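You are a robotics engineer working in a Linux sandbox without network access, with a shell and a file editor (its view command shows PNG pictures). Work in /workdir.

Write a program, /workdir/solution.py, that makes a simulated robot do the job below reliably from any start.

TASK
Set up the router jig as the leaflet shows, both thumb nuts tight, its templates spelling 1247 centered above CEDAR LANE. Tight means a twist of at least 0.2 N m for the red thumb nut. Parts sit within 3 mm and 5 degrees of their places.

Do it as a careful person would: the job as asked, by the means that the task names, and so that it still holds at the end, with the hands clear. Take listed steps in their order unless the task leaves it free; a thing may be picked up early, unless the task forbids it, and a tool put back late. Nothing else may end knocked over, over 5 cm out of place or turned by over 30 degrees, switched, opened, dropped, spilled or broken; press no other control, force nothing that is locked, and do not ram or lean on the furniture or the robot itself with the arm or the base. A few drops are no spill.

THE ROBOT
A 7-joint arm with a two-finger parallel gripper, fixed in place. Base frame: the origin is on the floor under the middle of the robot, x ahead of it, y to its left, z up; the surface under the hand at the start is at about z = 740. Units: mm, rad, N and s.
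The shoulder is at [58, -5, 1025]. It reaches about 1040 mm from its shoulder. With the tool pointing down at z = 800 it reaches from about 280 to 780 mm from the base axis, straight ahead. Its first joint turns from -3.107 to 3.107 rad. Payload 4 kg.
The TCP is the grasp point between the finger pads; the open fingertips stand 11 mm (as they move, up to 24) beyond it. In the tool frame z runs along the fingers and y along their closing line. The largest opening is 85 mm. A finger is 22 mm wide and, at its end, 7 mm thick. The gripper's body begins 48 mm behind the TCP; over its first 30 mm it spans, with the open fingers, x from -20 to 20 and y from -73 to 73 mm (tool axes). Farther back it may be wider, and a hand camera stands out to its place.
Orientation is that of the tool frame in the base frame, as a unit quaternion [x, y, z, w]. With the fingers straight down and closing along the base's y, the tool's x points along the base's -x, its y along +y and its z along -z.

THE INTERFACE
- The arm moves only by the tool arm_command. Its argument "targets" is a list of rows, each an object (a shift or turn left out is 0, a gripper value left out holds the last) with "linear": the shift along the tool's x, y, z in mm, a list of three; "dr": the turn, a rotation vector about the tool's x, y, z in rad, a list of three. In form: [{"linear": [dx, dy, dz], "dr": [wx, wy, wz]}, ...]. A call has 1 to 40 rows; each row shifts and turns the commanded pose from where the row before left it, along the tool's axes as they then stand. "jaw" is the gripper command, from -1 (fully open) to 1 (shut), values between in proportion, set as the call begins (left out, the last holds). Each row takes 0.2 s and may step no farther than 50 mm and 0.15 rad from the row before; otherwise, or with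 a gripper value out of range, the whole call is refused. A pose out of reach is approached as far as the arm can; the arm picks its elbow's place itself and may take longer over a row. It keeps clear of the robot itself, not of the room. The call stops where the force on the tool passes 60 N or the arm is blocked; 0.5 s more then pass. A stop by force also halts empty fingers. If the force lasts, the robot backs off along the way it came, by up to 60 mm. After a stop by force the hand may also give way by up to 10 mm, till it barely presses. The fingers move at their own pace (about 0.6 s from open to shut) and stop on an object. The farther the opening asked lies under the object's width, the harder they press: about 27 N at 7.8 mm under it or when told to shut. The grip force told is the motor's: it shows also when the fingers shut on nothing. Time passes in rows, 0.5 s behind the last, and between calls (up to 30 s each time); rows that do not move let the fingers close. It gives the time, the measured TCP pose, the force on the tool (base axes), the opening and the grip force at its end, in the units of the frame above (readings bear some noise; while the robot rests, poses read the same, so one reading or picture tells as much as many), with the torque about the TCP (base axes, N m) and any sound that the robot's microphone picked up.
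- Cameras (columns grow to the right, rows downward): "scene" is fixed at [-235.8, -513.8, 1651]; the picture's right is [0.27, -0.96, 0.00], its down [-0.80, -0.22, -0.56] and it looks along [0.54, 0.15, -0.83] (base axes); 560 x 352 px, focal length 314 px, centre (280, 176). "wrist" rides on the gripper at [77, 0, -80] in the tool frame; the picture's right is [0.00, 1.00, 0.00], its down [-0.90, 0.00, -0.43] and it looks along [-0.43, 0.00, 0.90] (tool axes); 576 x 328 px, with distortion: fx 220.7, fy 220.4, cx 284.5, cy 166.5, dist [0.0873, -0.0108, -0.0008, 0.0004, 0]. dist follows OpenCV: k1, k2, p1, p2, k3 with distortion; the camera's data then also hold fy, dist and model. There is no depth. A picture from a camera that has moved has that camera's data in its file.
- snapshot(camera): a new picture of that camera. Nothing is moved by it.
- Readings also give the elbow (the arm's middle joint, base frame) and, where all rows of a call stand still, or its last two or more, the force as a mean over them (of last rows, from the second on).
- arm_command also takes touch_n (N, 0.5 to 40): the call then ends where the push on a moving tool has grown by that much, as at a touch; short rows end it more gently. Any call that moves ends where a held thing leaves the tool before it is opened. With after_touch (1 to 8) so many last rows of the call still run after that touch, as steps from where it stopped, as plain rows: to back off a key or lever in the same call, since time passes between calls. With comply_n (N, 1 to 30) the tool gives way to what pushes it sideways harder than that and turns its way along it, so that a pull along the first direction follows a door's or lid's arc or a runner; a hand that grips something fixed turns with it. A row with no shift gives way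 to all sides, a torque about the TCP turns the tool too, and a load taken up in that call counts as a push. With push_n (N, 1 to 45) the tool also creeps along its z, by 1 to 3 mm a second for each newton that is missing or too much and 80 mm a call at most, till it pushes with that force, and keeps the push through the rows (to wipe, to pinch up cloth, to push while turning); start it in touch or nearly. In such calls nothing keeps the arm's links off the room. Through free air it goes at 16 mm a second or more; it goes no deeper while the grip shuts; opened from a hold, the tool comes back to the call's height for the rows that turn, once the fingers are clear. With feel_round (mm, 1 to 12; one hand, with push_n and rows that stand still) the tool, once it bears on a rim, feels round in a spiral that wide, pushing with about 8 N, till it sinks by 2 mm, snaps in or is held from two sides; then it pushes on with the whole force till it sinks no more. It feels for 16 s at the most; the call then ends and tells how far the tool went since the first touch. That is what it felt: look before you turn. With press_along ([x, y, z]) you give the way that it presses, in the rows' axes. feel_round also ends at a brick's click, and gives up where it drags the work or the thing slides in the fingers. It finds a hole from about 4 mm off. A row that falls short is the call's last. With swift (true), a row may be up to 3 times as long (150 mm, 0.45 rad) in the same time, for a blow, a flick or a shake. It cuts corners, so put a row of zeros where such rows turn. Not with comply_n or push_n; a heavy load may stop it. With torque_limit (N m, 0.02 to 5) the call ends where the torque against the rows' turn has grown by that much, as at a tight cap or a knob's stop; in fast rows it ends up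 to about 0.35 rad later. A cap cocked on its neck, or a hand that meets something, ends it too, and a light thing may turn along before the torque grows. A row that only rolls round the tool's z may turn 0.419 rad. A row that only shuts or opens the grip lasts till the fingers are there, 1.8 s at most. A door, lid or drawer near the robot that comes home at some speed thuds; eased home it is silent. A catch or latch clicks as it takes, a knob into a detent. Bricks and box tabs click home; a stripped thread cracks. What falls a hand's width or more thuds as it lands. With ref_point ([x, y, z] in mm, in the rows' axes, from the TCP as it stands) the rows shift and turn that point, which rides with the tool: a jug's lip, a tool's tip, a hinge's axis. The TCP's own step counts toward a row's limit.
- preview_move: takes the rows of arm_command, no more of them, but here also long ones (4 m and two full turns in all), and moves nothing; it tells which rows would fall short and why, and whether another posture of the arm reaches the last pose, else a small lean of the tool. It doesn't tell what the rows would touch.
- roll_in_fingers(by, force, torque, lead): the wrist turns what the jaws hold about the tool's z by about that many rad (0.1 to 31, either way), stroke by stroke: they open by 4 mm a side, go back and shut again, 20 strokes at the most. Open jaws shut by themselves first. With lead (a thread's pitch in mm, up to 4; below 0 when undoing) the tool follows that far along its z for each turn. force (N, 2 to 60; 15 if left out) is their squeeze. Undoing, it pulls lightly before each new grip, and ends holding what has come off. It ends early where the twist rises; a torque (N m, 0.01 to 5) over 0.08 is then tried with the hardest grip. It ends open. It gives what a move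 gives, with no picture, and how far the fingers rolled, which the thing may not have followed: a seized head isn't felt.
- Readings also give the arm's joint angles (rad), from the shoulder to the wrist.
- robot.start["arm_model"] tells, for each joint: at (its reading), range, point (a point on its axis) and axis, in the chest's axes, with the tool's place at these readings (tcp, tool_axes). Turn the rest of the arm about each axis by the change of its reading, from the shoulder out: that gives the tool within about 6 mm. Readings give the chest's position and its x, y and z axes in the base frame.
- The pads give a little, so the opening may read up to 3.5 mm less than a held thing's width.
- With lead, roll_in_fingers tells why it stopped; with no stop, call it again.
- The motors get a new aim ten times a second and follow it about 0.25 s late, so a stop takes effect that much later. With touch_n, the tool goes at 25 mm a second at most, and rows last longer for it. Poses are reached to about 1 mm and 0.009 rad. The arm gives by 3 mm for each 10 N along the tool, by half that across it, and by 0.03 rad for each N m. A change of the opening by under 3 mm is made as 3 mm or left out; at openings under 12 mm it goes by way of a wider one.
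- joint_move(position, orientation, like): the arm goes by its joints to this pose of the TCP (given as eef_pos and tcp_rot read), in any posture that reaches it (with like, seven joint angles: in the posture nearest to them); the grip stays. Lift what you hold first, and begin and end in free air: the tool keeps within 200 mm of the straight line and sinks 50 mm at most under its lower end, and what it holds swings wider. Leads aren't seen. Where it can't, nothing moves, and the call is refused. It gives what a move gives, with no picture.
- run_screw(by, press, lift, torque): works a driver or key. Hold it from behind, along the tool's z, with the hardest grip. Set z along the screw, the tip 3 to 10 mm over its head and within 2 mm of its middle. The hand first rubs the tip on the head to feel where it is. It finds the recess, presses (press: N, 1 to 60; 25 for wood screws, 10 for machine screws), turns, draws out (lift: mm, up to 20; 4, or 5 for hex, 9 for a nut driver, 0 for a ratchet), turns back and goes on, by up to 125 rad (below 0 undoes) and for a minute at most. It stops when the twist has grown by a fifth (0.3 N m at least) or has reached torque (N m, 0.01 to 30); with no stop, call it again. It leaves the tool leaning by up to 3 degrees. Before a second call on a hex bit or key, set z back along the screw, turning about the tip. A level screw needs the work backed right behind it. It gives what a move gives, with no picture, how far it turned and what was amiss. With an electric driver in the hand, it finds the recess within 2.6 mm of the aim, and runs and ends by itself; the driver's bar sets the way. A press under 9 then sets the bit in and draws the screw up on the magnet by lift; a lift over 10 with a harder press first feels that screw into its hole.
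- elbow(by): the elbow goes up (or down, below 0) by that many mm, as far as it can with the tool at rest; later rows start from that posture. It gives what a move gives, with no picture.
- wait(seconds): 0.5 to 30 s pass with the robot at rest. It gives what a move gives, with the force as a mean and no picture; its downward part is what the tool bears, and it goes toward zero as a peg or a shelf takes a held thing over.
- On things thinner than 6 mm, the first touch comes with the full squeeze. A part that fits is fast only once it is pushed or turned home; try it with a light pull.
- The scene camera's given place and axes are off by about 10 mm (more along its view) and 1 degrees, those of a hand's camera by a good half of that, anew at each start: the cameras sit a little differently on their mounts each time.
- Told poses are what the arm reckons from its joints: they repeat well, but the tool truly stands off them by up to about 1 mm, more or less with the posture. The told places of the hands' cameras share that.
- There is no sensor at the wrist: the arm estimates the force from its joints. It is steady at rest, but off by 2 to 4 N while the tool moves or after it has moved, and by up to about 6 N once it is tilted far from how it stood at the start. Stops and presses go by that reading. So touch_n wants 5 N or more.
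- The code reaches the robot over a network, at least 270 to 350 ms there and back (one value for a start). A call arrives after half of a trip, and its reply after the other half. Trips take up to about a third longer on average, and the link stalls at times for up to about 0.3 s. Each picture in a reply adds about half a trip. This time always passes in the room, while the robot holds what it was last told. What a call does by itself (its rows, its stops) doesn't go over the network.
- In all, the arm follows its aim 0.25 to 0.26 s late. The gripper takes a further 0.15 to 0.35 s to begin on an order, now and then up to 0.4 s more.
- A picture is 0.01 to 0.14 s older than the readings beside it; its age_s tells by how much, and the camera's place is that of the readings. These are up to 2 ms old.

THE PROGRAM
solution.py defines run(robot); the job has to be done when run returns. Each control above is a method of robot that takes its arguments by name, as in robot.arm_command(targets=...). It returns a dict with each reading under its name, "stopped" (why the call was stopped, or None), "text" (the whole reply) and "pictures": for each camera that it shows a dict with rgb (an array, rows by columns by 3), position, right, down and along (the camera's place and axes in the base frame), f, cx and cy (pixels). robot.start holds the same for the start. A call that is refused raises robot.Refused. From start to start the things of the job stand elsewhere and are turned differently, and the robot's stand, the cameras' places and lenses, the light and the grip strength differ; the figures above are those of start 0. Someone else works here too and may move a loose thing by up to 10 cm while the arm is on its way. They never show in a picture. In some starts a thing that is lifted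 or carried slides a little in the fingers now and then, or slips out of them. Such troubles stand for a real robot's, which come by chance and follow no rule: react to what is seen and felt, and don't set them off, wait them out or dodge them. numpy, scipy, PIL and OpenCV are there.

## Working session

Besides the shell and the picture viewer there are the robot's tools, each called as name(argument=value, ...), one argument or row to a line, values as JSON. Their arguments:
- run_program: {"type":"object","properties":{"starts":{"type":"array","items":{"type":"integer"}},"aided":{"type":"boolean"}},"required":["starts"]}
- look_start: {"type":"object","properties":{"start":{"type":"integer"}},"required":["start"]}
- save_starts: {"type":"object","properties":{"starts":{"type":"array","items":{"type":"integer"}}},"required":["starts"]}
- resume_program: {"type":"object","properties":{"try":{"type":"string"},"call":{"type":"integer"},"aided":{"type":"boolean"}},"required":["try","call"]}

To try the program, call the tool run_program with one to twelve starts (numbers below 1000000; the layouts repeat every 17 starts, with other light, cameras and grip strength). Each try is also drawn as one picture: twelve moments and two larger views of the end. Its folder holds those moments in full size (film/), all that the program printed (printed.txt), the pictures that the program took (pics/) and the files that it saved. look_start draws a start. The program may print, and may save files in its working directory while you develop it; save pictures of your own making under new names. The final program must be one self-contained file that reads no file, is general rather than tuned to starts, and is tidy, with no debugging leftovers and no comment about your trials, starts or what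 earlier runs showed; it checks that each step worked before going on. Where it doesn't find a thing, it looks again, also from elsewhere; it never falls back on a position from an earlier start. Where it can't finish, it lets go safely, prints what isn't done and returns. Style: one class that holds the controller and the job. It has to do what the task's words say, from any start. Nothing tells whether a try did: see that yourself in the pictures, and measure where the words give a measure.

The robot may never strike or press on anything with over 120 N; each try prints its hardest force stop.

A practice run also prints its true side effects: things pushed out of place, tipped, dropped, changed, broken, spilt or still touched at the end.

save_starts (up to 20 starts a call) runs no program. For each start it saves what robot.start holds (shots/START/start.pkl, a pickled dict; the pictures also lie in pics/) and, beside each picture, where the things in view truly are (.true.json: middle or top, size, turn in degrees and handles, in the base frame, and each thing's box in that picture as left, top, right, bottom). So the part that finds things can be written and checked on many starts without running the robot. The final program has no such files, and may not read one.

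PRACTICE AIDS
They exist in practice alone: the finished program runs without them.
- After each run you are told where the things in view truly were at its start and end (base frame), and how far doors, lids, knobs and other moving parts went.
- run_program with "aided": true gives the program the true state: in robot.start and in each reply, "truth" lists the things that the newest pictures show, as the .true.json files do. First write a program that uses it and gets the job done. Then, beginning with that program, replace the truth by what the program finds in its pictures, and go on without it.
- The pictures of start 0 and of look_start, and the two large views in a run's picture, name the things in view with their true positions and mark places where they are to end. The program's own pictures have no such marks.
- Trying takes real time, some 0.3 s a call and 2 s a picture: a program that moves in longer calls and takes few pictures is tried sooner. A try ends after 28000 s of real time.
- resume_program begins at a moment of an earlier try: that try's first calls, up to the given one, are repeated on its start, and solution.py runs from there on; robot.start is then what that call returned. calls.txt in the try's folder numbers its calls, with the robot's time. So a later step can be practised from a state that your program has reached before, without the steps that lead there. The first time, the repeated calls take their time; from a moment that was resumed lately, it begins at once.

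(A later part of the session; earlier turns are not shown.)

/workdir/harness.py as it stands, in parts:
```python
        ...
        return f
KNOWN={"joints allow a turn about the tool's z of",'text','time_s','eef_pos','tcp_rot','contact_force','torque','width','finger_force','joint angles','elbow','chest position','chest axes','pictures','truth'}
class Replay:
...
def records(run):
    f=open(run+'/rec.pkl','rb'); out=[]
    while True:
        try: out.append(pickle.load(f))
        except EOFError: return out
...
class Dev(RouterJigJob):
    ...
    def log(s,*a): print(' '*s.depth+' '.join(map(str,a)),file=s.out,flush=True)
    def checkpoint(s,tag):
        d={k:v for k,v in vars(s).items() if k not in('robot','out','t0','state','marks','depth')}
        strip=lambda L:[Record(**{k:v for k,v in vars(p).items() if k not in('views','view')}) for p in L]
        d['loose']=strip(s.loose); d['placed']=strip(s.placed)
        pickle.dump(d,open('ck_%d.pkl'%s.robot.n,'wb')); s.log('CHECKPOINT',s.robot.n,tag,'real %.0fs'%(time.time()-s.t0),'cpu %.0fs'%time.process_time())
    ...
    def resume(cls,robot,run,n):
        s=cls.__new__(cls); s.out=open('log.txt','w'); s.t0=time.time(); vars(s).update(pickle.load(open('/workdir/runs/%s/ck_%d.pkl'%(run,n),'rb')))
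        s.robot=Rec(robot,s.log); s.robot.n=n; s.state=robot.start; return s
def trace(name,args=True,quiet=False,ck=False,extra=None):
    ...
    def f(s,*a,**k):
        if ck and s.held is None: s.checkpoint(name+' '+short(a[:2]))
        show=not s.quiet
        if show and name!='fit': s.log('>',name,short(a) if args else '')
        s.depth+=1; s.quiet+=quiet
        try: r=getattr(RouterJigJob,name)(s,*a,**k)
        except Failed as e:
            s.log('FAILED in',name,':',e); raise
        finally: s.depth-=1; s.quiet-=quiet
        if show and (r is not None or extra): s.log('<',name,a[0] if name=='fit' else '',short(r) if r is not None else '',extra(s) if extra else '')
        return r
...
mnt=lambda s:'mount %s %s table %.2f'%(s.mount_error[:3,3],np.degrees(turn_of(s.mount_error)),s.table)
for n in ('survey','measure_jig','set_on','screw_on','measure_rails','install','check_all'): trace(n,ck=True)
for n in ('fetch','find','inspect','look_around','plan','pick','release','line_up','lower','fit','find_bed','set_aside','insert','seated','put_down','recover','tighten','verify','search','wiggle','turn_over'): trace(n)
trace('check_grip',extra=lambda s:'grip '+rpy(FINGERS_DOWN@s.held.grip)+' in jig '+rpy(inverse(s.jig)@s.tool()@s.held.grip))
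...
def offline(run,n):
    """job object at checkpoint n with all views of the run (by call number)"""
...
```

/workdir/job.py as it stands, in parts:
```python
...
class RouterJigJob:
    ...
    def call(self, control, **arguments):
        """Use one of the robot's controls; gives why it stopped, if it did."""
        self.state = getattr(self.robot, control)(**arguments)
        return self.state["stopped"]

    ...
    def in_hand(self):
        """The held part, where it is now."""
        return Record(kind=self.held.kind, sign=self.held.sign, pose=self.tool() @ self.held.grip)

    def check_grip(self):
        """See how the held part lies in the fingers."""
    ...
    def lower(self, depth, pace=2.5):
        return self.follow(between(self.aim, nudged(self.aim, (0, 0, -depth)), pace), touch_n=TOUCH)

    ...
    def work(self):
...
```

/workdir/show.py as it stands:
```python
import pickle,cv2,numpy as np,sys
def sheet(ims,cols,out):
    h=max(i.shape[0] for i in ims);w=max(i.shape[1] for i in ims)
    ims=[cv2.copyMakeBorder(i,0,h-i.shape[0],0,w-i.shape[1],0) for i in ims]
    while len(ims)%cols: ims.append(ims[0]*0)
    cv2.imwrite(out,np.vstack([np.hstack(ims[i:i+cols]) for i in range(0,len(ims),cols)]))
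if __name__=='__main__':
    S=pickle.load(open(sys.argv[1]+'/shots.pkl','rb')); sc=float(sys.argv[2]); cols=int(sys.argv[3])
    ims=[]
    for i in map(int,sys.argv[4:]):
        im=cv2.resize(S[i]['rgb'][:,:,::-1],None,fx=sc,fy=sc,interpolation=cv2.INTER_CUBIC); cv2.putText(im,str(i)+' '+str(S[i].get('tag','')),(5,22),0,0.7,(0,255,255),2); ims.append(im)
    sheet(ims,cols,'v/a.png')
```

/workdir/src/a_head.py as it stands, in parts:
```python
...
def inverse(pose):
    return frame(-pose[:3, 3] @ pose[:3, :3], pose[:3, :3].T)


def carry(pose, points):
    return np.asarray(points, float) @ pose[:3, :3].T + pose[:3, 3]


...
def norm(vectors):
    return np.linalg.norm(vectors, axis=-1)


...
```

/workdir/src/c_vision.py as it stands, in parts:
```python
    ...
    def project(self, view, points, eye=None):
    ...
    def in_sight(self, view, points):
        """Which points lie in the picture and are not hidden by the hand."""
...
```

```bash
cd /workdir; for r in 014_start6 014_start1; do echo == $r; grep -v "#[0-9]* snap\|joint_move\|arm_command" runs/$r/log.txt | grep -v "^ *> \(find\|plan\|measure\|note\|check_grip\|release\)\|^  File\|^    *~" | cut -c1-330 | tail -n 75; done | awk '{ if ($0 ~ /< note/ && n++>1) print substr($0,1,30); else print }'
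```

```text
== 014_start6
 > lower [38.50]
       TEXT stopped in row 9: the force on the tool changed by as much as was asked; the commanded pose now lies on the row's line, as far along as the tool got
 < lower  stopped in row 9: the force on the tool changed by as much as was asked; the commanded pose now lies on the row's line, as far along as the tool got 
  < fit wide rail <(413.16 -364.30 813.73 y-134.68 t2.68) score=0.71 shares=[0.71 0.   0.47] swell=[-0.27  0.    0.36]> 
 < check_grip   grip (0.04 -0.76 -14.37 yaw -179.64 pitch -2.72 roll -0.00) in jig (0.15 0.09 34.45 yaw 0.08 pitch -2.61 roll 0.04)
 < release  <wide rail (413.20 -364.20 813.63 y-134.61 t2.61)> 
 < measure  <(414.13 -363.99 807.05 y-133.29 t13.60) score=0.48 shares=[0.48 0.   0.38] swell=[-0.22  0.    0.09]> 
CHECKPOINT 62 set_on [narrow rail, None] real 178s cpu 13s
> set_on [narrow rail, None, (455.89 -406.23 790.18 y-134.69 t0.01), 20.00]
 > fetch [narrow rail, None, (455.89 -406.23 790.18 y-134.69 t0.01)]
  < find  <narrow rail (284.11 -270.47 767.22 y-135.85 t0.72) score=2.75> 
  < plan  <hold=(-0.00 -0.00 15.50 y180.00 t0.00) opening=22 room=20.49 cost=0.00 target=(455.89 -406.23 790.18 y-134.69 t0.01)> 
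  > inspect [<narrow rail (284.11 -270.47 767.22 y-135.85 t0.72) score=2.75>, <hold=(-0.00 -0.00 15.50 y180.00 t0.00) opening=22 room=20.49 cost=0.00 target=(455.89 -406.23 790.18 y-134.69 t0.01)>]
   < note   na(24,-158,-12,t1) na(22,-259,-12,t3) cl(361,46,-23,t2) cl(-420,65,-22,t3) 7(431,-156,-23,t1) L(-320,-220,-19,t1) A(354,-77,-20,t2) C(361,-192,-19,t0) th(369,-3,-15,t3) 5(-349,-25,-21,t1) A(-289,-26,-19,t1) 2(301,-111,-22,t1) N(-409,-108,-20,t1) R(301,-193,-20,t1) 1(-349,-108,-21,t3) D(437,-77,-22,t2) 4(-247,-221,-20
   < measure  <(284.11 -270.55 767.04 y-135.90 t0.00) score=0.93 shares=[0.95 1.   0.65] swell=[-0.27 -0.34  0.51]> 
  < inspect  <narrow rail (284.11 -270.55 767.04 y-135.90 t0.00)> 
  < plan  <hold=(-0.00 -0.00 15.50 y180.00 t0.00) opening=22 room=20.55 cost=0.00 target=(455.89 -406.23 790.18 y-134.69 t0.01)> 
  > pick [<narrow rail (284.11 -270.55 767.04 y-135.90 t0.00)>, <hold=(-0.00 -0.00 15.50 y180.00 t0.00) opening=22 room=20.55 cost=0.00 target=(455.89 -406.23 790.18 y-134.69 t0.01)>]
 > line_up [(455.89 -406.23 790.18 y-134.69 t0.01), 20.00, 0.30]
   < fit narrow rail <(455.69 -406.50 814.85 y-134.77 t0.27) score=0.87 shares=[0.87 0.   0.56] swell=[-0.66  0.    0.57]> 
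  < check_grip   grip (-0.13 -0.26 -15.85 yaw -179.82 pitch 0.07 roll 0.00) in jig (0.22 59.76 35.37 yaw -0.10 pitch 0.17 roll -0.21)
  > settle [(455.82 -405.93 831.03 y45.13 t0.08), 205.00, 0.30]
  < settle   (455.70 -406.00 830.50 y45.13 t0.23)
 > lower [25.50]
  < fit narrow rail <(456.03 -406.54 787.99 y-134.80 t1.37) score=0.91 shares=[0.91 0.   0.44] swell=[-0.47  0.    0.37]> 
 < check_grip   grip (-0.36 -0.22 -17.66 yaw -179.90 pitch 1.29 roll 0.00) in jig (0.13 60.06 8.86 yaw -0.08 pitch 1.27 roll -0.25)
 < release  <narrow rail (455.84 -406.36 788.03 y-134.77 t1.29)> 
 < measure  <(456.19 -406.14 789.72 y-134.70 t0.21) score=0.89 shares=[0.89 0.   0.55] swell=[-0.41  0.    0.55]> 
CHECKPOINT 84 set_on [narrow rail, None] real 233s cpu 13s
> set_on [narrow rail, None, (370.58 -321.84 790.18 y-134.69 t0.01), 20.00]
 > fetch [narrow rail, None, (370.58 -321.84 790.18 y-134.69 t0.01)]
  < find  <narrow rail (213.08 -197.40 766.72 y-135.88 t3.45) score=2.63> 
  < plan  <hold=(8.23 -0.00 18.21 y180.00 t20.05) opening=22 room=19.43 cost=3.19 target=(370.58 -321.84 790.18 y45.31 t0.01)> 
  > inspect [<narrow rail (213.08 -197.40 766.72 y-135.88 t3.45) score=2.63>, <hold=(8.23 -0.00 18.21 y180.00 t20.05) opening=22 room=19.43 cost=3.19 target=(370.58 -321.84 790.18 y45.31 t0.01)>]
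   < note   na(22,-259,-12,t3) cl(361,46,-23,t2) cl(-420,65,-22,t3) 7(431,-156,-23,t1) L(-320,-220,-19,t1) A(354,-77,-20,t2) C(361,-192,-19,t0) th(369,-3,-15,t3) 5(-349,-25,-21,t1) A(-289,-26,-19,t1) 2(301,-111,-22,t1) N(-409,-108,-20,t1) R(301,-193,-20,t1) 1(-349,-108,-21,t3) D(437,-77,-22,t2) 4(-247,-221,-20,t19) E(-439,-227,-
   < measure  <(212.84 -197.51 767.26 y-135.83 t0.00) score=1.00 shares=[1.   1.   0.72] swell=[-0.21 -0.34  0.3 ]> 
  < inspect  <narrow rail (212.84 -197.51 767.26 y-135.83 t0.00)> 
  < plan  <hold=(4.77 -0.00 17.25 y180.00 t11.46) opening=22 room=20.75 cost=1.64 target=(370.58 -321.84 790.18 y-134.69 t0.01)> 
  > pick [<narrow rail (212.84 -197.51 767.26 y-135.83 t0.00)>, <hold=(4.77 -0.00 17.25 y180.00 t11.46) opening=22 room=20.75 cost=1.64 target=(370.58 -321.84 790.18 y-134.69 t0.01)>]
 > line_up [(370.58 -321.84 790.18 y-134.69 t0.01), 20.00, 0.30]
   < fit narrow rail <(370.33 -321.57 815.25 y-134.99 t0.38) score=0.84 shares=[0.84 0.   0.79] swell=[-0.56  0.    0.55]> 
  < check_grip   grip (0.93 0.00 -17.85 yaw 179.89 pitch -11.28 roll 0.02) in jig (-0.01 -60.10 35.42 yaw -0.30 pitch 0.32 roll 0.22)
  > settle [(367.49 -324.97 832.50 y45.42 t11.27), 205.00, 0.30]
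  < settle   (367.50 -324.80 833.00 y45.37 t11.30)
 > lower [25.50]
  < fit narrow rail <(370.63 -322.15 789.71 y-134.71 t0.46) score=0.87 shares=[0.87 0.   0.76] swell=[-0.39  0.    0.46]> 
 < check_grip   grip (0.88 -0.01 -17.93 yaw 179.88 pitch -11.07 roll 0.02) in jig (0.35 -59.57 10.42 yaw 0.00 pitch 0.39 roll -0.31)
 < release  <narrow rail (370.64 -322.39 789.60 y-134.69 t0.49)> 
 < measure  <(370.57 -321.89 789.98 y-134.65 t0.00) score=0.90 shares=[0.9  0.   0.75] swell=[-0.2   0.    0.45]> 
CHECKPOINT 105 set_on [clamp bar, None] real 280s cpu 14s
> set_on [clamp bar, None, (557.41 -218.29 800.16 y-44.69 t0.01), 23.00]
 > fetch [clamp bar, None, (557.41 -218.29 800.16 y-44.69 t0.01)]
  < find  <clamp bar (755.42 -111.24 756.75 y16.06 t2.80) score=1.66> 
   FAILED in plan : the arm does not reach it
  FAILED in fetch : the arm does not reach it
 > fetch [clamp bar, None, (557.41 -218.29 800.16 y-44.69 t0.01)]
  < find  <clamp bar (755.42 -111.24 756.75 y16.06 t2.80) score=1.66> 
   FAILED in plan : the arm does not reach it
  FAILED in fetch : the arm does not reach it
 > fetch [clamp bar, None, (557.41 -218.29 800.16 y-44.69 t0.01)]
  < find  <clamp bar (755.42 -111.24 756.75 y16.06 t2.80) score=1.66> 
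   FAILED in plan : the arm does not reach it
  FAILED in fetch : the arm does not reach it
 > fetch [clamp bar, None, (557.41 -218.29 800.16 y-44.69 t0.01)]
  < find  <clamp bar (755.42 -111.24 756.75 y16.06 t2.80) score=1.66> 
   FAILED in plan : the arm does not reach it
  FAILED in fetch : the arm does not reach it
Traceback (most recent call last):
AttributeError: 'NoneType' object has no attribute 'way'
CHECKPOINT 105 end real 286s cpu 18s
== 014_start1
 < fit bed <(483.07 78.66 778.64 y-89.90 t0.02) score=0.99 shares=[0.99 0.   0.48] swell=[ 0.17  0.   -0.16]> 
 > refine_mount 
 < refine_mount   mount [-8.79  6.16 -6.67] [ 0.24 -0.67  0.87] table 740.89
 < fit bed <(482.90 78.41 778.92 y-89.96 t0.02) score=1.00 shares=[1.  0.  0.5] swell=[-0.    0.   -0.82]> 
 < note   na(-5,-123,-12,t4) w
CHECKPOINT 40 set_on [wide rail, None] real 119s cpu 13s
> set_on [wide rail, None, (482.90 78.40 789.92 y-89.96 t0.02), 33.00]
 > fetch [wide rail, None, (482.90 78.40 789.92 y-89.96 t0.02)]
  < find  <wide rail (309.33 82.95 767.18 y-89.67 t0.66) score=2.62> 
  < plan  <hold=(-0.00 -0.00 13.62 y180.00 t0.00) opening=51 room=7.97 cost=0.00 target=(482.90 78.40 789.92 y-89.96 t0.02)> 
  > inspect [<wide rail (309.33 82.95 767.18 y-89.67 t0.66) score=2.62>, <hold=(-0.00 -0.00 13.62 y180.00 t0.00) opening=51 room=7.97 cost=0.00 target=(482.90 78.40 789.92 y-89.96 t0.02)>]
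   < note   na(-5,-123,-12,t4)
   < measure  <(309.51 82.91 766.45 y-89.63 t0.00) score=0.98 shares=[1.   1.   0.49] swell=[-0.2  -0.1   0.26]> 
  < inspect  <wide rail (309.51 82.91 766.45 y-89.63 t0.00)> 
  < plan  <hold=(-0.00 -0.00 13.62 y180.00 t0.00) opening=51 room=8.11 cost=0.00 target=(482.90 78.40 789.92 y-89.96 t0.02)> 
  > pick [<wide rail (309.51 82.91 766.45 y-89.63 t0.00)>, <hold=(-0.00 -0.00 13.62 y180.00 t0.00) opening=51 room=8.11 cost=0.00 target=(482.90 78.40 789.92 y-89.96 t0.02)>]
 > line_up [(482.90 78.40 789.92 y-89.96 t0.02), 33.00, 0.30]
   < fit wide rail <(483.57 78.28 827.40 y-89.79 t0.49) score=0.83 shares=[0.83 0.   0.41] swell=[-0.57  0.    0.42]> 
  < check_grip   grip (-0.38 -0.66 -13.30 yaw -179.86 pitch -0.35 roll -0.00) in jig (0.69 0.68 48.28 yaw 0.27 pitch -0.45 roll 0.08)
  > settle [(482.24 78.69 841.22 y89.89 t0.37), 205.00, 0.30]
  < settle   (482.10 78.50 840.90 y89.84 t0.49)
 > lower [38.50]
       TEXT stopped in row 12: the force on the tool changed by as much as was asked; the commanded pose now lies on the row's line, as far along as the tool got
 < lower  stopped in row 12: the force on the tool changed by as much as was asked; the commanded pose now lies on the row's line, as far along as the tool got 
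  < fit wide rail <(483.01 79.00 805.33 y-89.88 t0.68) score=0.89 shares=[0.89 0.   0.4 ] swell=[-0.42  0.    0.44]> 
 < check_grip   grip (-0.19 -0.61 -13.32 yaw -179.90 pitch -0.80 roll -0.00) in jig (-0.15 0.51 26.45 yaw 0.06 pitch -0.66 roll 0.00)
 < release  <wide rail (483.41 78.55 805.38 y-89.90 t0.64)> 
 < measure  <(482.87 79.17 804.96 y-89.90 t0.71) score=0.91 shares=[0.91 0.   0.49] swell=[-0.33  0.    0.45]> 
CHECKPOINT 61 set_on [narrow rail, None] real 173s cpu 13s
> set_on [narrow rail, None, (542.90 78.44 789.92 y-89.96 t0.02), 20.00]
 > fetch [narrow rail, None, (542.90 78.44 789.92 y-89.96 t0.02)]
  < find  <narrow rail (360.23 83.43 767.39 y-89.65 t4.43) score=2.82> 
  < plan  <hold=(-0.00 -0.00 15.81 y180.00 t0.00) opening=22 room=13.34 cost=0.31 target=(542.90 78.44 789.92 y-89.96 t0.02)> 
  > inspect [<narrow rail (360.23 83.43 767.39 y-89.65 t4.43) score=2.82>, <hold=(-0.00 -0.00 15.81 y180.00 t0.00) opening=22 room=13.34 cost=0.31 target=(542.90 78.44 789.92 y-89.96 t0.02)>]
   < note   na(-5,-123,-12,t4)
   < measure  <(360.69 83.29 766.76 y-89.61 t0.00) score=1.00 shares=[1.   1.   0.84] swell=[-0.1  -0.1   0.54]> 
  < inspect  <narrow rail (360.69 83.29 766.76 y-89.61 t0.00)> 
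  < plan  <hold=(-0.00 -0.00 15.50 y180.00 t0.00) opening=22 room=17.43 cost=0.00 target=(542.90 78.44 789.92 y-89.96 t0.02)> 
  > pick [<narrow rail (360.69 83.29 766.76 y-89.61 t0.00)>, <hold=(-0.00 -0.00 15.50 y180.00 t0.00) opening=22 room=17.43 cost=0.00 target=(542.90 78.44 789.92 y-89.96 t0.02)>]
 > line_up [(542.90 78.44 789.92 y-89.96 t0.02), 20.00, 0.30]
   < fit narrow rail <(543.45 78.60 815.05 y-89.69 t0.21) score=0.85 shares=[0.85 0.   0.63] swell=[-0.6   0.    0.65]> 
  < check_grip   grip (-0.69 -0.38 -16.02 yaw -179.91 pitch -0.01 roll 0.00) in jig (0.24 60.56 35.86 yaw 0.38 pitch -0.11 roll -0.08)
  > settle [(542.52 79.11 830.95 y89.95 t0.03), 205.00, 0.30]
  < settle   (542.80 79.20 830.50 y90.00 t0.16)
 > lower [25.50]
  < fit narrow rail <(543.27 78.79 789.89 y-89.94 t0.27) score=1.00 shares=[1.  0.  0.6] swell=[-0.36  0.    0.65]> 
 < check_grip   grip (-0.70 -0.46 -16.09 yaw -179.89 pitch -0.14 roll -0.00) in jig (0.16 60.63 10.89 yaw 0.08 pitch -0.24 roll -0.08)
 < release  <narrow rail (543.53 78.28 789.81 y-89.89 t0.23)> 
 < measure  <(543.23 78.90 789.64 y-90.01 t0.00) score=0.99 shares=[0.99 0.   0.62] swell=[-0.21  0.    0.5 ]> 
CHECKPOINT 88 set_on [narrow rail, None] real 238s cpu 13s
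> set_on [narrow rail, None, (422.90 78.36 789.93 y-89.96 t0.02), 20.00]
 > fetch [narrow rail, None, (422.90 78.36 789.93 y-89.96 t0.02)]
  < find  <narrow rail (258.47 82.56 767.23 y-89.78 t3.70) score=2.57> 
   FAILED in plan : the arm does not reach it
  FAILED in fetch : the arm does not reach it
 > fetch [narrow rail, None, (422.90 78.36 789.93 y-89.96 t0.02)]
  < find  <narrow rail (258.47 82.56 767.23 y-89.78 t3.70) score=2.57> 
   FAILED in plan : the arm does not reach it
  FAILED in fetch : the arm does not reach it
 > fetch [narrow rail, None, (422.90 78.36 789.93 y-89.96 t0.02)]
  < find  <narrow rail (258.47 82.56 767.23 y-89.78 t3.70) score=2.57> 
   FAILED in plan : the arm does not reach it
  FAILED in fetch : the arm does not reach it
 > fetch [narrow rail, None, (422.90 78.36 789.93 y-89.96 t0.02)]
  < find  <narrow rail (258.47 82.56 767.23 y-89.78 t3.70) score=2.57> 
   FAILED in plan : the arm does not reach it
  FAILED in fetch : the arm does not reach it
Traceback (most recent call last):
AttributeError: 'NoneType' object has no attribute 'way'
CHECKPOINT 88 end real 239s cpu 14s
```

```bash
cd /workdir; grep -A9 "> settle" runs/014_start1/log.txt | head -24 | cut -c1-200;  grep -B6 -A8 "> lower \[38" runs/014_start6/log.txt | cut -c1-200 | grep "#"; python3 - <<'E'
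from harness import *
from show import sheet
ims=[]
for run,ck in (('014_start1',40),('014_start6',62)):
  j,V=offline(run,ck)
  c=[]
  for n,v in V.items():
    for x in (-205,205):
        p=carry(j.jig,[(x,0,18),(x,0,0),(x,0,33)])
        if j.in_sight(v,p).all():
            px=j.project(v,p); c.append((norm(px[1]-px[2]),n,px[0]))
  c.sort(key=lambda t:-t[0])
  for L,n,px in c[:6]:
    R=records('runs/'+run); im=np.array(R[n][2]['pictures']['wrist']['rgb'])[:,:,::-1]
    im=cv2.getRectSubPix(np.ascontiguousarray(im),(56,56),tuple(map(float,px))); im=cv2.resize(im,None,fx=6,fy=6,interpolation=cv2.INTER_CUBIC); cv2.putText(im,'%s %d'%(run[-1],n),(5,22),0,0.7,(0,255,255),2); ims.append(im)
sheet(ims,4,'v/a.png')
E
```

```text
  > settle [(482.24 78.69 841.22 y89.89 t0.37), 205.00, 0.30]
     #55 126s arm_command[3]  -> [482.2, 77.9, 841.3] F[-0.8, 0.2, -4.3] T[-0.12, -0.11, 0.0] w42.8 q3 0.00 q7 1.41 
     #56 128s arm_command[5]  -> [482.1, 78.5, 840.9] F[1.1, 0.0, -4.9] T[-0.12, 0.16, -0.03] w42.8 q3 0.00 q7 1.40 
  < settle   (482.10 78.50 840.90 y89.84 t0.49)
 > lower [38.50]
    #57 131s arm_command[16] {'touch_n': 6.0} -> [482.8, 78.7, 818.7] F[0.4, -0.4, -3.0] T[-0.17, -0.04, 0.07] w42.8 q3 0.00 q7 1.40 {'stopped': "stopped in row 12: the force on the tool changed by as
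       TEXT stopped in row 12: the force on the tool changed by as much as was asked; the commanded pose now lies on the row's line, as far along as the tool got
 < lower  stopped in row 12: the force on the tool changed by as much as was asked; the commanded pose now lies on the row's line, as far along as the tool got 
 > check_grip []
    #58 snap
--
  > settle [(542.52 79.11 830.95 y89.95 t0.03), 205.00, 0.30]
     #78 164s arm_command[3]  -> [542.5, 79.7, 831.0] F[-1.2, -0.1, -1.3] T[-0.02, -0.31, -0.08] w14.0 q3 0.00 q7 1.41 
     #79 166s arm_command[3]  -> [542.6, 79.6, 830.7] F[-0.2, -0.3, -0.4] T[0.05, -0.05, -0.19] w14.0 q3 0.00 q7 1.41 
     #80 167s arm_command[5]  -> [542.8, 78.8, 831.4] F[0.0, 0.4, -0.6] T[-0.14, 0.11, -0.01] w14.0 q3 0.02 q7 1.43 
     #81 169s arm_command[5]  -> [542.8, 79.5, 830.7] F[0.3, 1.0, 0.0] T[-0.3, -0.12, -0.02] w14.0 q3 0.02 q7 1.42 
     #82 171s arm_command[5]  -> [542.3, 79.8, 830.5] F[-0.5, -0.4, -0.5] T[-0.03, -0.1, 0.1] w14.0 q3 0.02 q7 1.42 
     #83 173s arm_command[5]  -> [542.8, 79.2, 830.5] F[-0.1, 0.0, -2.1] T[-0.06, -0.03, -0.12] w14.0 q3 0.02 q7 1.42 
  < settle   (542.80 79.20 830.50 y90.00 t0.16)
 > lower [25.50]
    #84 176s arm_command[11] {'touch_n': 6.0} -> [543.1, 79.0, 805.9] F[0.1, -0.4, 0.3] T[0.39, -0.08, 0.09] w14.0 q3 0.01 q7 1.42 
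     #55 115s arm_command[5]  -> [412.4, -363.8, 841.9] F[0.4, 1.3, -5.7] T[-0.2, 0.04, 0.1] w42.9 q3 -0.01 q7 1.59 
     #56 117s arm_command[5]  -> [412.3, -363.4, 841.6] F[-0.6, 1.1, -4.7] T[-0.21, -0.03, 0.03] w42.9 q3 -0.01 q7 1.59 
     #57 119s arm_command[5]  -> [412.8, -363.5, 842.2] F[0.6, 0.5, -5.6] T[-0.13, 0.1, 0.02] w42.9 q3 -0.01 q7 1.59 
    #58 122s arm_command[16] {'touch_n': 6.0} -> [412.6, -363.7, 828.0] F[0.6, -0.2, -4.6] T[-0.09, 0.19, 0.09] w42.9 q3 -0.01 q7 1.58 {'stopped': "stopped in row 9: the force on the tool changed by a
    #59 snap
```

View /workdir/v/a.png

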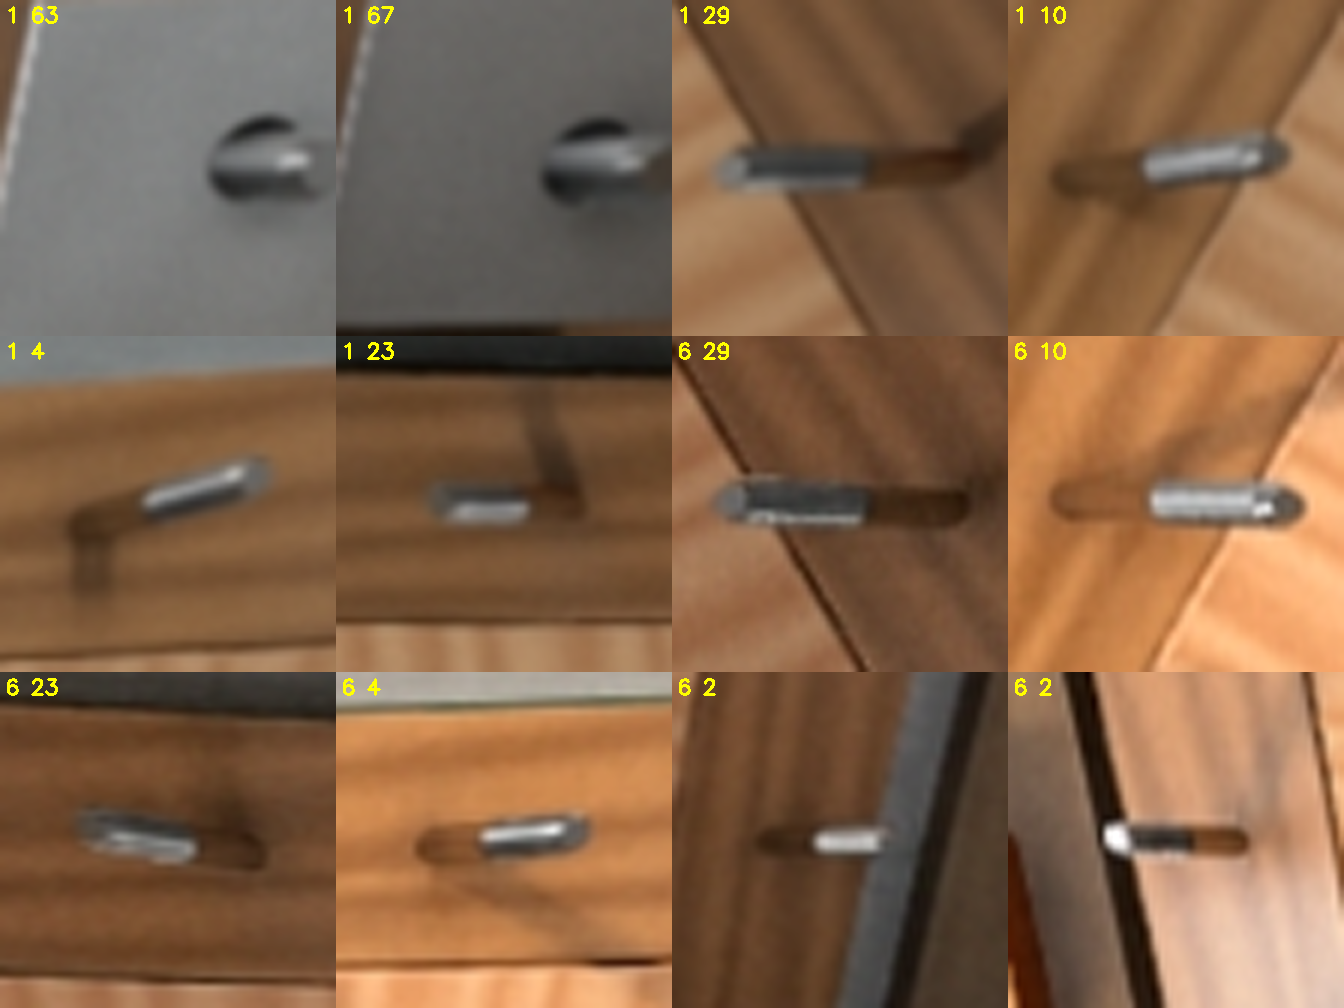

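```bash
cd /workdir
python3 - <<'E'
s=open('harness.py').read()
s=s.replace("if ck and s.held is None: s.checkpoint","if ck: s.checkpoint")
s=s.replace("'check_all'): trace(n,ck=True)","'check_all','lower','line_up'): trace(n,ck=True)").replace("'release','line_up','lower','fit'","'release','fit'")
s=s.replace("def checkpoint(s,tag):\n","def checkpoint(s,tag):\n        if getattr(s,'nock',0): return\n")
s+='''
def replay(run):
    """rerun the code on the recorded replies, writing checkpoints into the run's folder"""
    os.chdir('/workdir/runs/'+run); j=Dev(Replay('.'),record=False,out='/tmp/replay.txt')
    try: j.work()
    except (Replay.End,Exception) as e: print('ended',repr(e))
    os.chdir('/workdir')
'''
open('harness.py','w').write(s)
E
python3 -c "
from harness import *
replay('014_start1'); replay('014_start6')"; ls runs/014_start1/*.pkl runs/014_start6/*.pkl
cat > solution.py <<'E'
import sys; sys.path.insert(0,'/workdir')
from harness import *
def run(robot):
    j=Dev.resume(robot,'014_start1' if robot.start['eef_pos'][1]>0 else '014_start6',56 if robot.start['eef_pos'][1]>0 else 57)
    try:
        j.lower(38.5)
        for k in range(3):
            j.check_grip()
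            if (inverse(j.jig)@j.in_hand().pose)[2,3]<13: break
            j.call('arm_command',targets=[{}]*10,push_n=10,feel_round=2)
            j.log(j.state['text'])
        j.check_grip()
    except Exception: traceback.print_exc(file=j.out); traceback.print_exc()
E
```

```text
ended AttributeError("'NoneType' object has no attribute 'way'")
ended AttributeError("'NoneType' object has no attribute 'way'")
runs/014_start1/ck_0.pkl
runs/014_start1/ck_40.pkl
runs/014_start1/ck_52.pkl
runs/014_start1/ck_56.pkl
runs/014_start1/ck_61.pkl
runs/014_start1/ck_75.pkl
runs/014_start1/ck_83.pkl
runs/014_start1/ck_88.pkl
runs/014_start1/rec.pkl
runs/014_start6/ck_0.pkl
runs/014_start6/ck_100.pkl
runs/014_start6/ck_105.pkl
runs/014_start6/ck_40.pkl
runs/014_start6/ck_52.pkl
runs/014_start6/ck_57.pkl
runs/014_start6/ck_62.pkl
runs/014_start6/ck_74.pkl
runs/014_start6/ck_79.pkl
runs/014_start6/ck_84.pkl
runs/014_start6/ck_97.pkl
runs/014_start6/rec.pkl
```

resume_program(
  try="014_start1",
  call=56,
)

```text
start 1: the program ran to its end; ended at 151 s after 5 calls; force stops 0; side effects: jig rail mid is still touched; picture: runs/015_start1/film.png
truly, at the start (base frame, mm): router jig bed middle [483.0, 78.0, 775.0], turned -90.0 degrees; narrow pin rail middle [258.0, 82.0, 764.0], turned -90.0 degrees; wide pin rail middle [309.0, 83.0, 764.0], turned -90.0 degrees; narrow pin rail middle [360.0, 83.0, 764.0], turned -90.0 degrees; clamp bar middle [554.0, 541.0, 752.0], turned -177.0 degrees; clamp bar middle [546.0, -288.0, 753.0], turned 178.0 degrees; number one template middle [390.0, 433.0, 753.0], turned -90.0 degrees; number two template middle [406.0, -222.0, 753.0], turned 97.0 degrees; number four template middle [308.0, 373.0, 753.0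], turned -90.0 degrees; number seven template middle [504.0, -293.0, 753.0], turned -4.0 degrees; letter c template middle [299.0, -243.0, 753.0], turned -158.0 degrees; letter e template middle [289.0, 537.0, 751.0], turned -66.0 degrees; letter d template middle [475.0, -225.0, 753.0], turned -92.0 degrees; letter a template middle [473.0, 373.0, 753.0], turned -90.0 degrees; letter r template middle [381.0, -347.0, 753.0], turned -57.0 degrees; letter l template middle [308.0, 433.0, 753.0], turned -90.0 degrees
truly, at the end (base frame, mm): router jig bed middle [483.0, 78.0, 775.0], turned -90.0 degrees; narrow pin rail middle [258.0, 82.0, 764.0], turned -90.0 degrees; wide pin rail middle [483.0, 78.0, 787.0], turned -90.0 degrees; narrow pin rail middle [360.0, 83.0, 764.0], turned -90.0 degrees; clamp bar middle [554.0, 541.0, 752.0], turned -177.0 degrees; clamp bar middle [546.0, -288.0, 753.0], turned 178.0 degrees; number one template middle [390.0, 433.0, 753.0], turned -90.0 degrees; number two template middle [406.0, -222.0, 753.0], turned 97.0 degrees; number four template middle [308.0, 373.0, 753.0], turned -90.0 degrees; number seven template middle [504.0, -293.0, 753.0], turned -4.0 degrees; letter c template middle [299.0, -243.0, 753.0], turned -158.0 degrees; letter e template middle [289.0, 537.0, 751.0], turned -66.0 degrees; letter d template middle [475.0, -225.0, 753.0], turned -92.0 degrees; letter a template middle [473.0, 373.0, 753.0], turned -90.0 degrees; letter r template middle [381.0, -347.0, 753.0], turned -57.0 degrees; letter l template middle [308.0, 433.0, 753.0], turned -90.0 degrees
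```

resume_program(
  try="014_start6",
  call=57,
)

```text
start 6: the program ran to its end; ended at 147 s after 7 calls; force stops 0; side effects: jig rail mid is still touched; picture: runs/016_start6/film.png
truly, at the start (base frame, mm): router jig bed middle [413.0, -365.0, 775.0], turned -135.0 degrees; narrow pin rail middle [213.0, -198.0, 764.0], turned -136.0 degrees; wide pin rail middle [248.0, -234.0, 764.0], turned -136.0 degrees; narrow pin rail middle [284.0, -271.0, 764.0], turned -136.0 degrees; clamp bar middle [755.0, -112.0, 753.0], turned -74.0 degrees; clamp bar middle [190.0, -653.0, 753.0], turned 135.0 degrees; number one template middle [582.0, -40.0, 753.0], turned -135.0 degrees; number two template middle [122.0, -500.0, 753.0], turned -135.0 degrees; number four template middle [432.0, -32.0, 751.0], turned 40.0 degrees; number seven template middle [0.0, -561.0, 753.0], turned -126.0 degrees; letter c template middle [22.0, -484.0, 753.0], turned -135.0 degrees; letter e template middle [561.0, 107.0, 753.0], turned 131.0 degrees; letter d template middle [50.0, -620.0, 753.0], turned 148.0 degrees; letter a template middle [598.0, -141.0, 753.0], turned -135.0 degrees; letter r template middle [64.0, -442.0, 753.0], turned -135.0 degrees; letter l template middle [482.0, 18.0, 753.0], turned 175.0 degrees
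truly, at the end (base frame, mm): router jig bed middle [413.0, -365.0, 775.0], turned -135.0 degrees; narrow pin rail middle [213.0, -198.0, 764.0], turned -136.0 degrees; wide pin rail middle [413.0, -366.0, 788.0], turned -135.0 degrees; narrow pin rail middle [284.0, -271.0, 764.0], turned -136.0 degrees; clamp bar middle [755.0, -112.0, 753.0], turned -74.0 degrees; clamp bar middle [190.0, -653.0, 753.0], turned 135.0 degrees; number one template middle [582.0, -40.0, 753.0], turned -135.0 degrees; number two template middle [122.0, -500.0, 753.0], turned -135.0 degrees; number four template middle [432.0, -32.0, 751.0], turned 40.0 degrees; number seven template middle [0.0, -561.0, 753.0], turned -126.0 degrees; letter c template middle [22.0, -484.0, 753.0], turned -135.0 degrees; letter e template middle [561.0, 107.0, 753.0], turned 131.0 degrees; letter d template middle [50.0, -620.0, 753.0], turned 148.0 degrees; letter a template middle [598.0, -141.0, 753.0], turned -135.0 degrees; letter r template middle [64.0, -442.0, 753.0], turned -135.0 degrees; letter l template middle [482.0, 18.0, 753.0], turned 175.0 degrees
```

```bash
cd /workdir; for r in $(ls -t runs | head -2); do echo == $r; cut -c1-420 runs/$r/log.txt | grep -v "^chest\|^elbow\|^joint\|^tcp_rot\|^time_s\|^eef\|^contact\|^torque\|^width\|^finger"; done
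```

```text
== 016_start6
CHECKPOINT 57 lower [38.50] real 0s cpu 0s
> lower [38.50]
   #58 122s arm_command[16] {'touch_n': 6.0} -> [412.7, -363.6, 827.9] F[0.6, -0.2, -4.6] T[-0.09, 0.19, 0.09] w42.9 q3 -0.01 q7 1.58 {'stopped': "stopped in row 9: the force on the tool changed by as much as was asked; the commanded pose now lies on the row's line, as far along as the tool got", 'stopped in row 9': "the force on the tool changed by as much as was asked; the commanded pose now lies on the row's line,
      TEXT stopped in row 9: the force on the tool changed by as much as was asked; the commanded pose now lies on the row's line, as far along as the tool got
< lower  stopped in row 9: the force on the tool changed by as much as was asked; the commanded pose now lies on the row's line, as far along as the tool got 
> check_grip []
   #59 snap
 < fit wide rail <(413.15 -364.13 813.71 y-134.71 t2.59) score=0.76 shares=[0.76 0.   0.49] swell=[-0.3   0.    0.39]> 
< check_grip   grip (0.05 -0.77 -14.32 yaw -179.66 pitch -2.61 roll -0.00) in jig (-0.00 0.09 34.40 yaw 0.06 pitch -2.49 roll 0.04)
  #60 127s arm_command[10] {'push_n': 10, 'feel_round': 2} -> [413.7, -365.0, 812.2] F[-0.8, 0.2, -2.1] T[0.19, -0.07, 0.27] w42.9 q3 -0.05 q7 1.63 {'stopped': 'stopped in row 10: it sank and bears again, or is held from two sides; the commanded pose is now the measured one', 'mean force': [-0.18, 1.16, 0.26], 'the tool went since the first touch': [0.7, -1.7, -8.4], 'stopped in row 10': 'it sank and bears again, or 
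     TEXT mean force: [-0.18, 1.16, 0.26] | the tool went since the first touch: [0.7, -1.7, -8.4] | stopped in row 10: it sank and bears again, or is held from two sides; the commanded pose is now the measured one
mean force: [-0.18, 1.16, 0.26]
the tool went since the first touch: [0.7, -1.7, -8.4]
stopped in row 10: it sank and bears again, or is held from two sides; the commanded pose is now the measured one
> check_grip []
   #61 snap
 < fit wide rail <(414.26 -365.05 797.31 y-134.38 t2.56) score=0.84 shares=[0.84 0.   0.48] swell=[-0.46  0.    0.47]> 
< check_grip   grip (-0.17 -0.52 -14.73 yaw -179.66 pitch -5.24 roll -0.00) in jig (-0.13 1.46 18.30 yaw 0.34 pitch -2.64 roll -0.27)
  #62 146s arm_command[10] {'push_n': 10, 'feel_round': 2} -> [412.9, -365.9, 803.7] F[2.1, 6.8, 1.1] T[-0.27, 0.12, 0.11] w43.2 q3 -0.05 q7 1.62 {'mean force': [-1.83, 2.68, 2.4], 'the tool went since the first touch': [-0.5, -0.8, -0.2]}
mean force: [-1.83, 2.68, 2.4]
the tool went since the first touch: [-0.5, -0.8, -0.2]
> check_grip []
   #63 snap
 < fit wide rail <(413.43 -365.86 789.50 y-134.43 t0.68) score=0.85 shares=[0.85 0.   0.41] swell=[-0.71  0.    0.25]> 
< check_grip   grip (-0.40 -0.43 -14.49 yaw -179.41 pitch -3.26 roll -0.02) in jig (1.31 1.43 10.03 yaw 0.32 pitch -0.65 roll -0.28)
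> check_grip []
   #64 snap
 < fit wide rail <(413.47 -365.91 789.46 y-134.38 t0.61) score=0.87 shares=[0.87 0.   0.41] swell=[-0.68  0.    0.27]> 
< check_grip   grip (-0.41 -0.49 -14.52 yaw -179.36 pitch -3.18 roll -0.02) in jig (1.32 1.49 9.99 yaw 0.36 pitch -0.57 roll -0.28)
== 015_start1
CHECKPOINT 56 lower [38.50] real 0s cpu 0s
> lower [38.50]
   #57 132s arm_command[16] {'touch_n': 6.0} -> [482.3, 78.7, 810.8] F[0.6, -1.0, -4.4] T[-0.03, 0.01, -0.05] w42.8 q3 0.00 q7 1.39 {'stopped': "stopped in row 15: the force on the tool changed by as much as was asked; the commanded pose now lies on the row's line, as far along as the tool got", 'stopped in row 15': "the force on the tool changed by as much as was asked; the commanded pose now lies on the row's line,
      TEXT stopped in row 15: the force on the tool changed by as much as was asked; the commanded pose now lies on the row's line, as far along as the tool got
< lower  stopped in row 15: the force on the tool changed by as much as was asked; the commanded pose now lies on the row's line, as far along as the tool got 
> check_grip []
   #58 snap
 < fit wide rail <(482.88 78.55 797.42 y-89.80 t2.60) score=0.93 shares=[0.93 0.   0.38] swell=[-0.43  0.    0.32]> 
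< check_grip   grip (-0.30 -0.64 -13.41 yaw -179.78 pitch -2.52 roll -0.00) in jig (-0.00 0.08 18.47 yaw 0.18 pitch -2.54 roll 0.16)
  #59 150s arm_command[10] {'push_n': 10, 'feel_round': 2} -> [483.0, 77.9, 802.6] F[2.0, 4.3, 1.1] T[0.04, -0.27, 0.17] w43.3 q3 -0.02 q7 1.38 {'mean force': [0.53, -1.26, 3.5], 'the tool went since the first touch': [0.2, -0.8, -0.2]}
mean force: [0.53, -1.26, 3.5]
the tool went since the first touch: [0.2, -0.8, -0.2]
> check_grip []
   #60 snap
 < fit wide rail <(483.30 77.87 789.12 y-90.14 t0.82) score=0.93 shares=[0.93 0.   0.4 ] swell=[-0.25  0.    0.3 ]> 
< check_grip   grip (-0.31 -0.55 -13.33 yaw -179.62 pitch -1.22 roll -0.01) in jig (0.71 0.68 10.35 yaw -0.14 pitch -0.76 roll 0.16)
> check_grip []
   #61 snap
 < fit wide rail <(483.26 77.82 789.11 y-90.11 t0.82) score=0.89 shares=[0.89 0.   0.43] swell=[-0.24  0.    0.27]> 
< check_grip   grip (-0.32 -0.57 -13.29 yaw -179.60 pitch -1.26 roll -0.01) in jig (0.72 0.70 10.38 yaw -0.13 pitch -0.79 roll 0.16)
```

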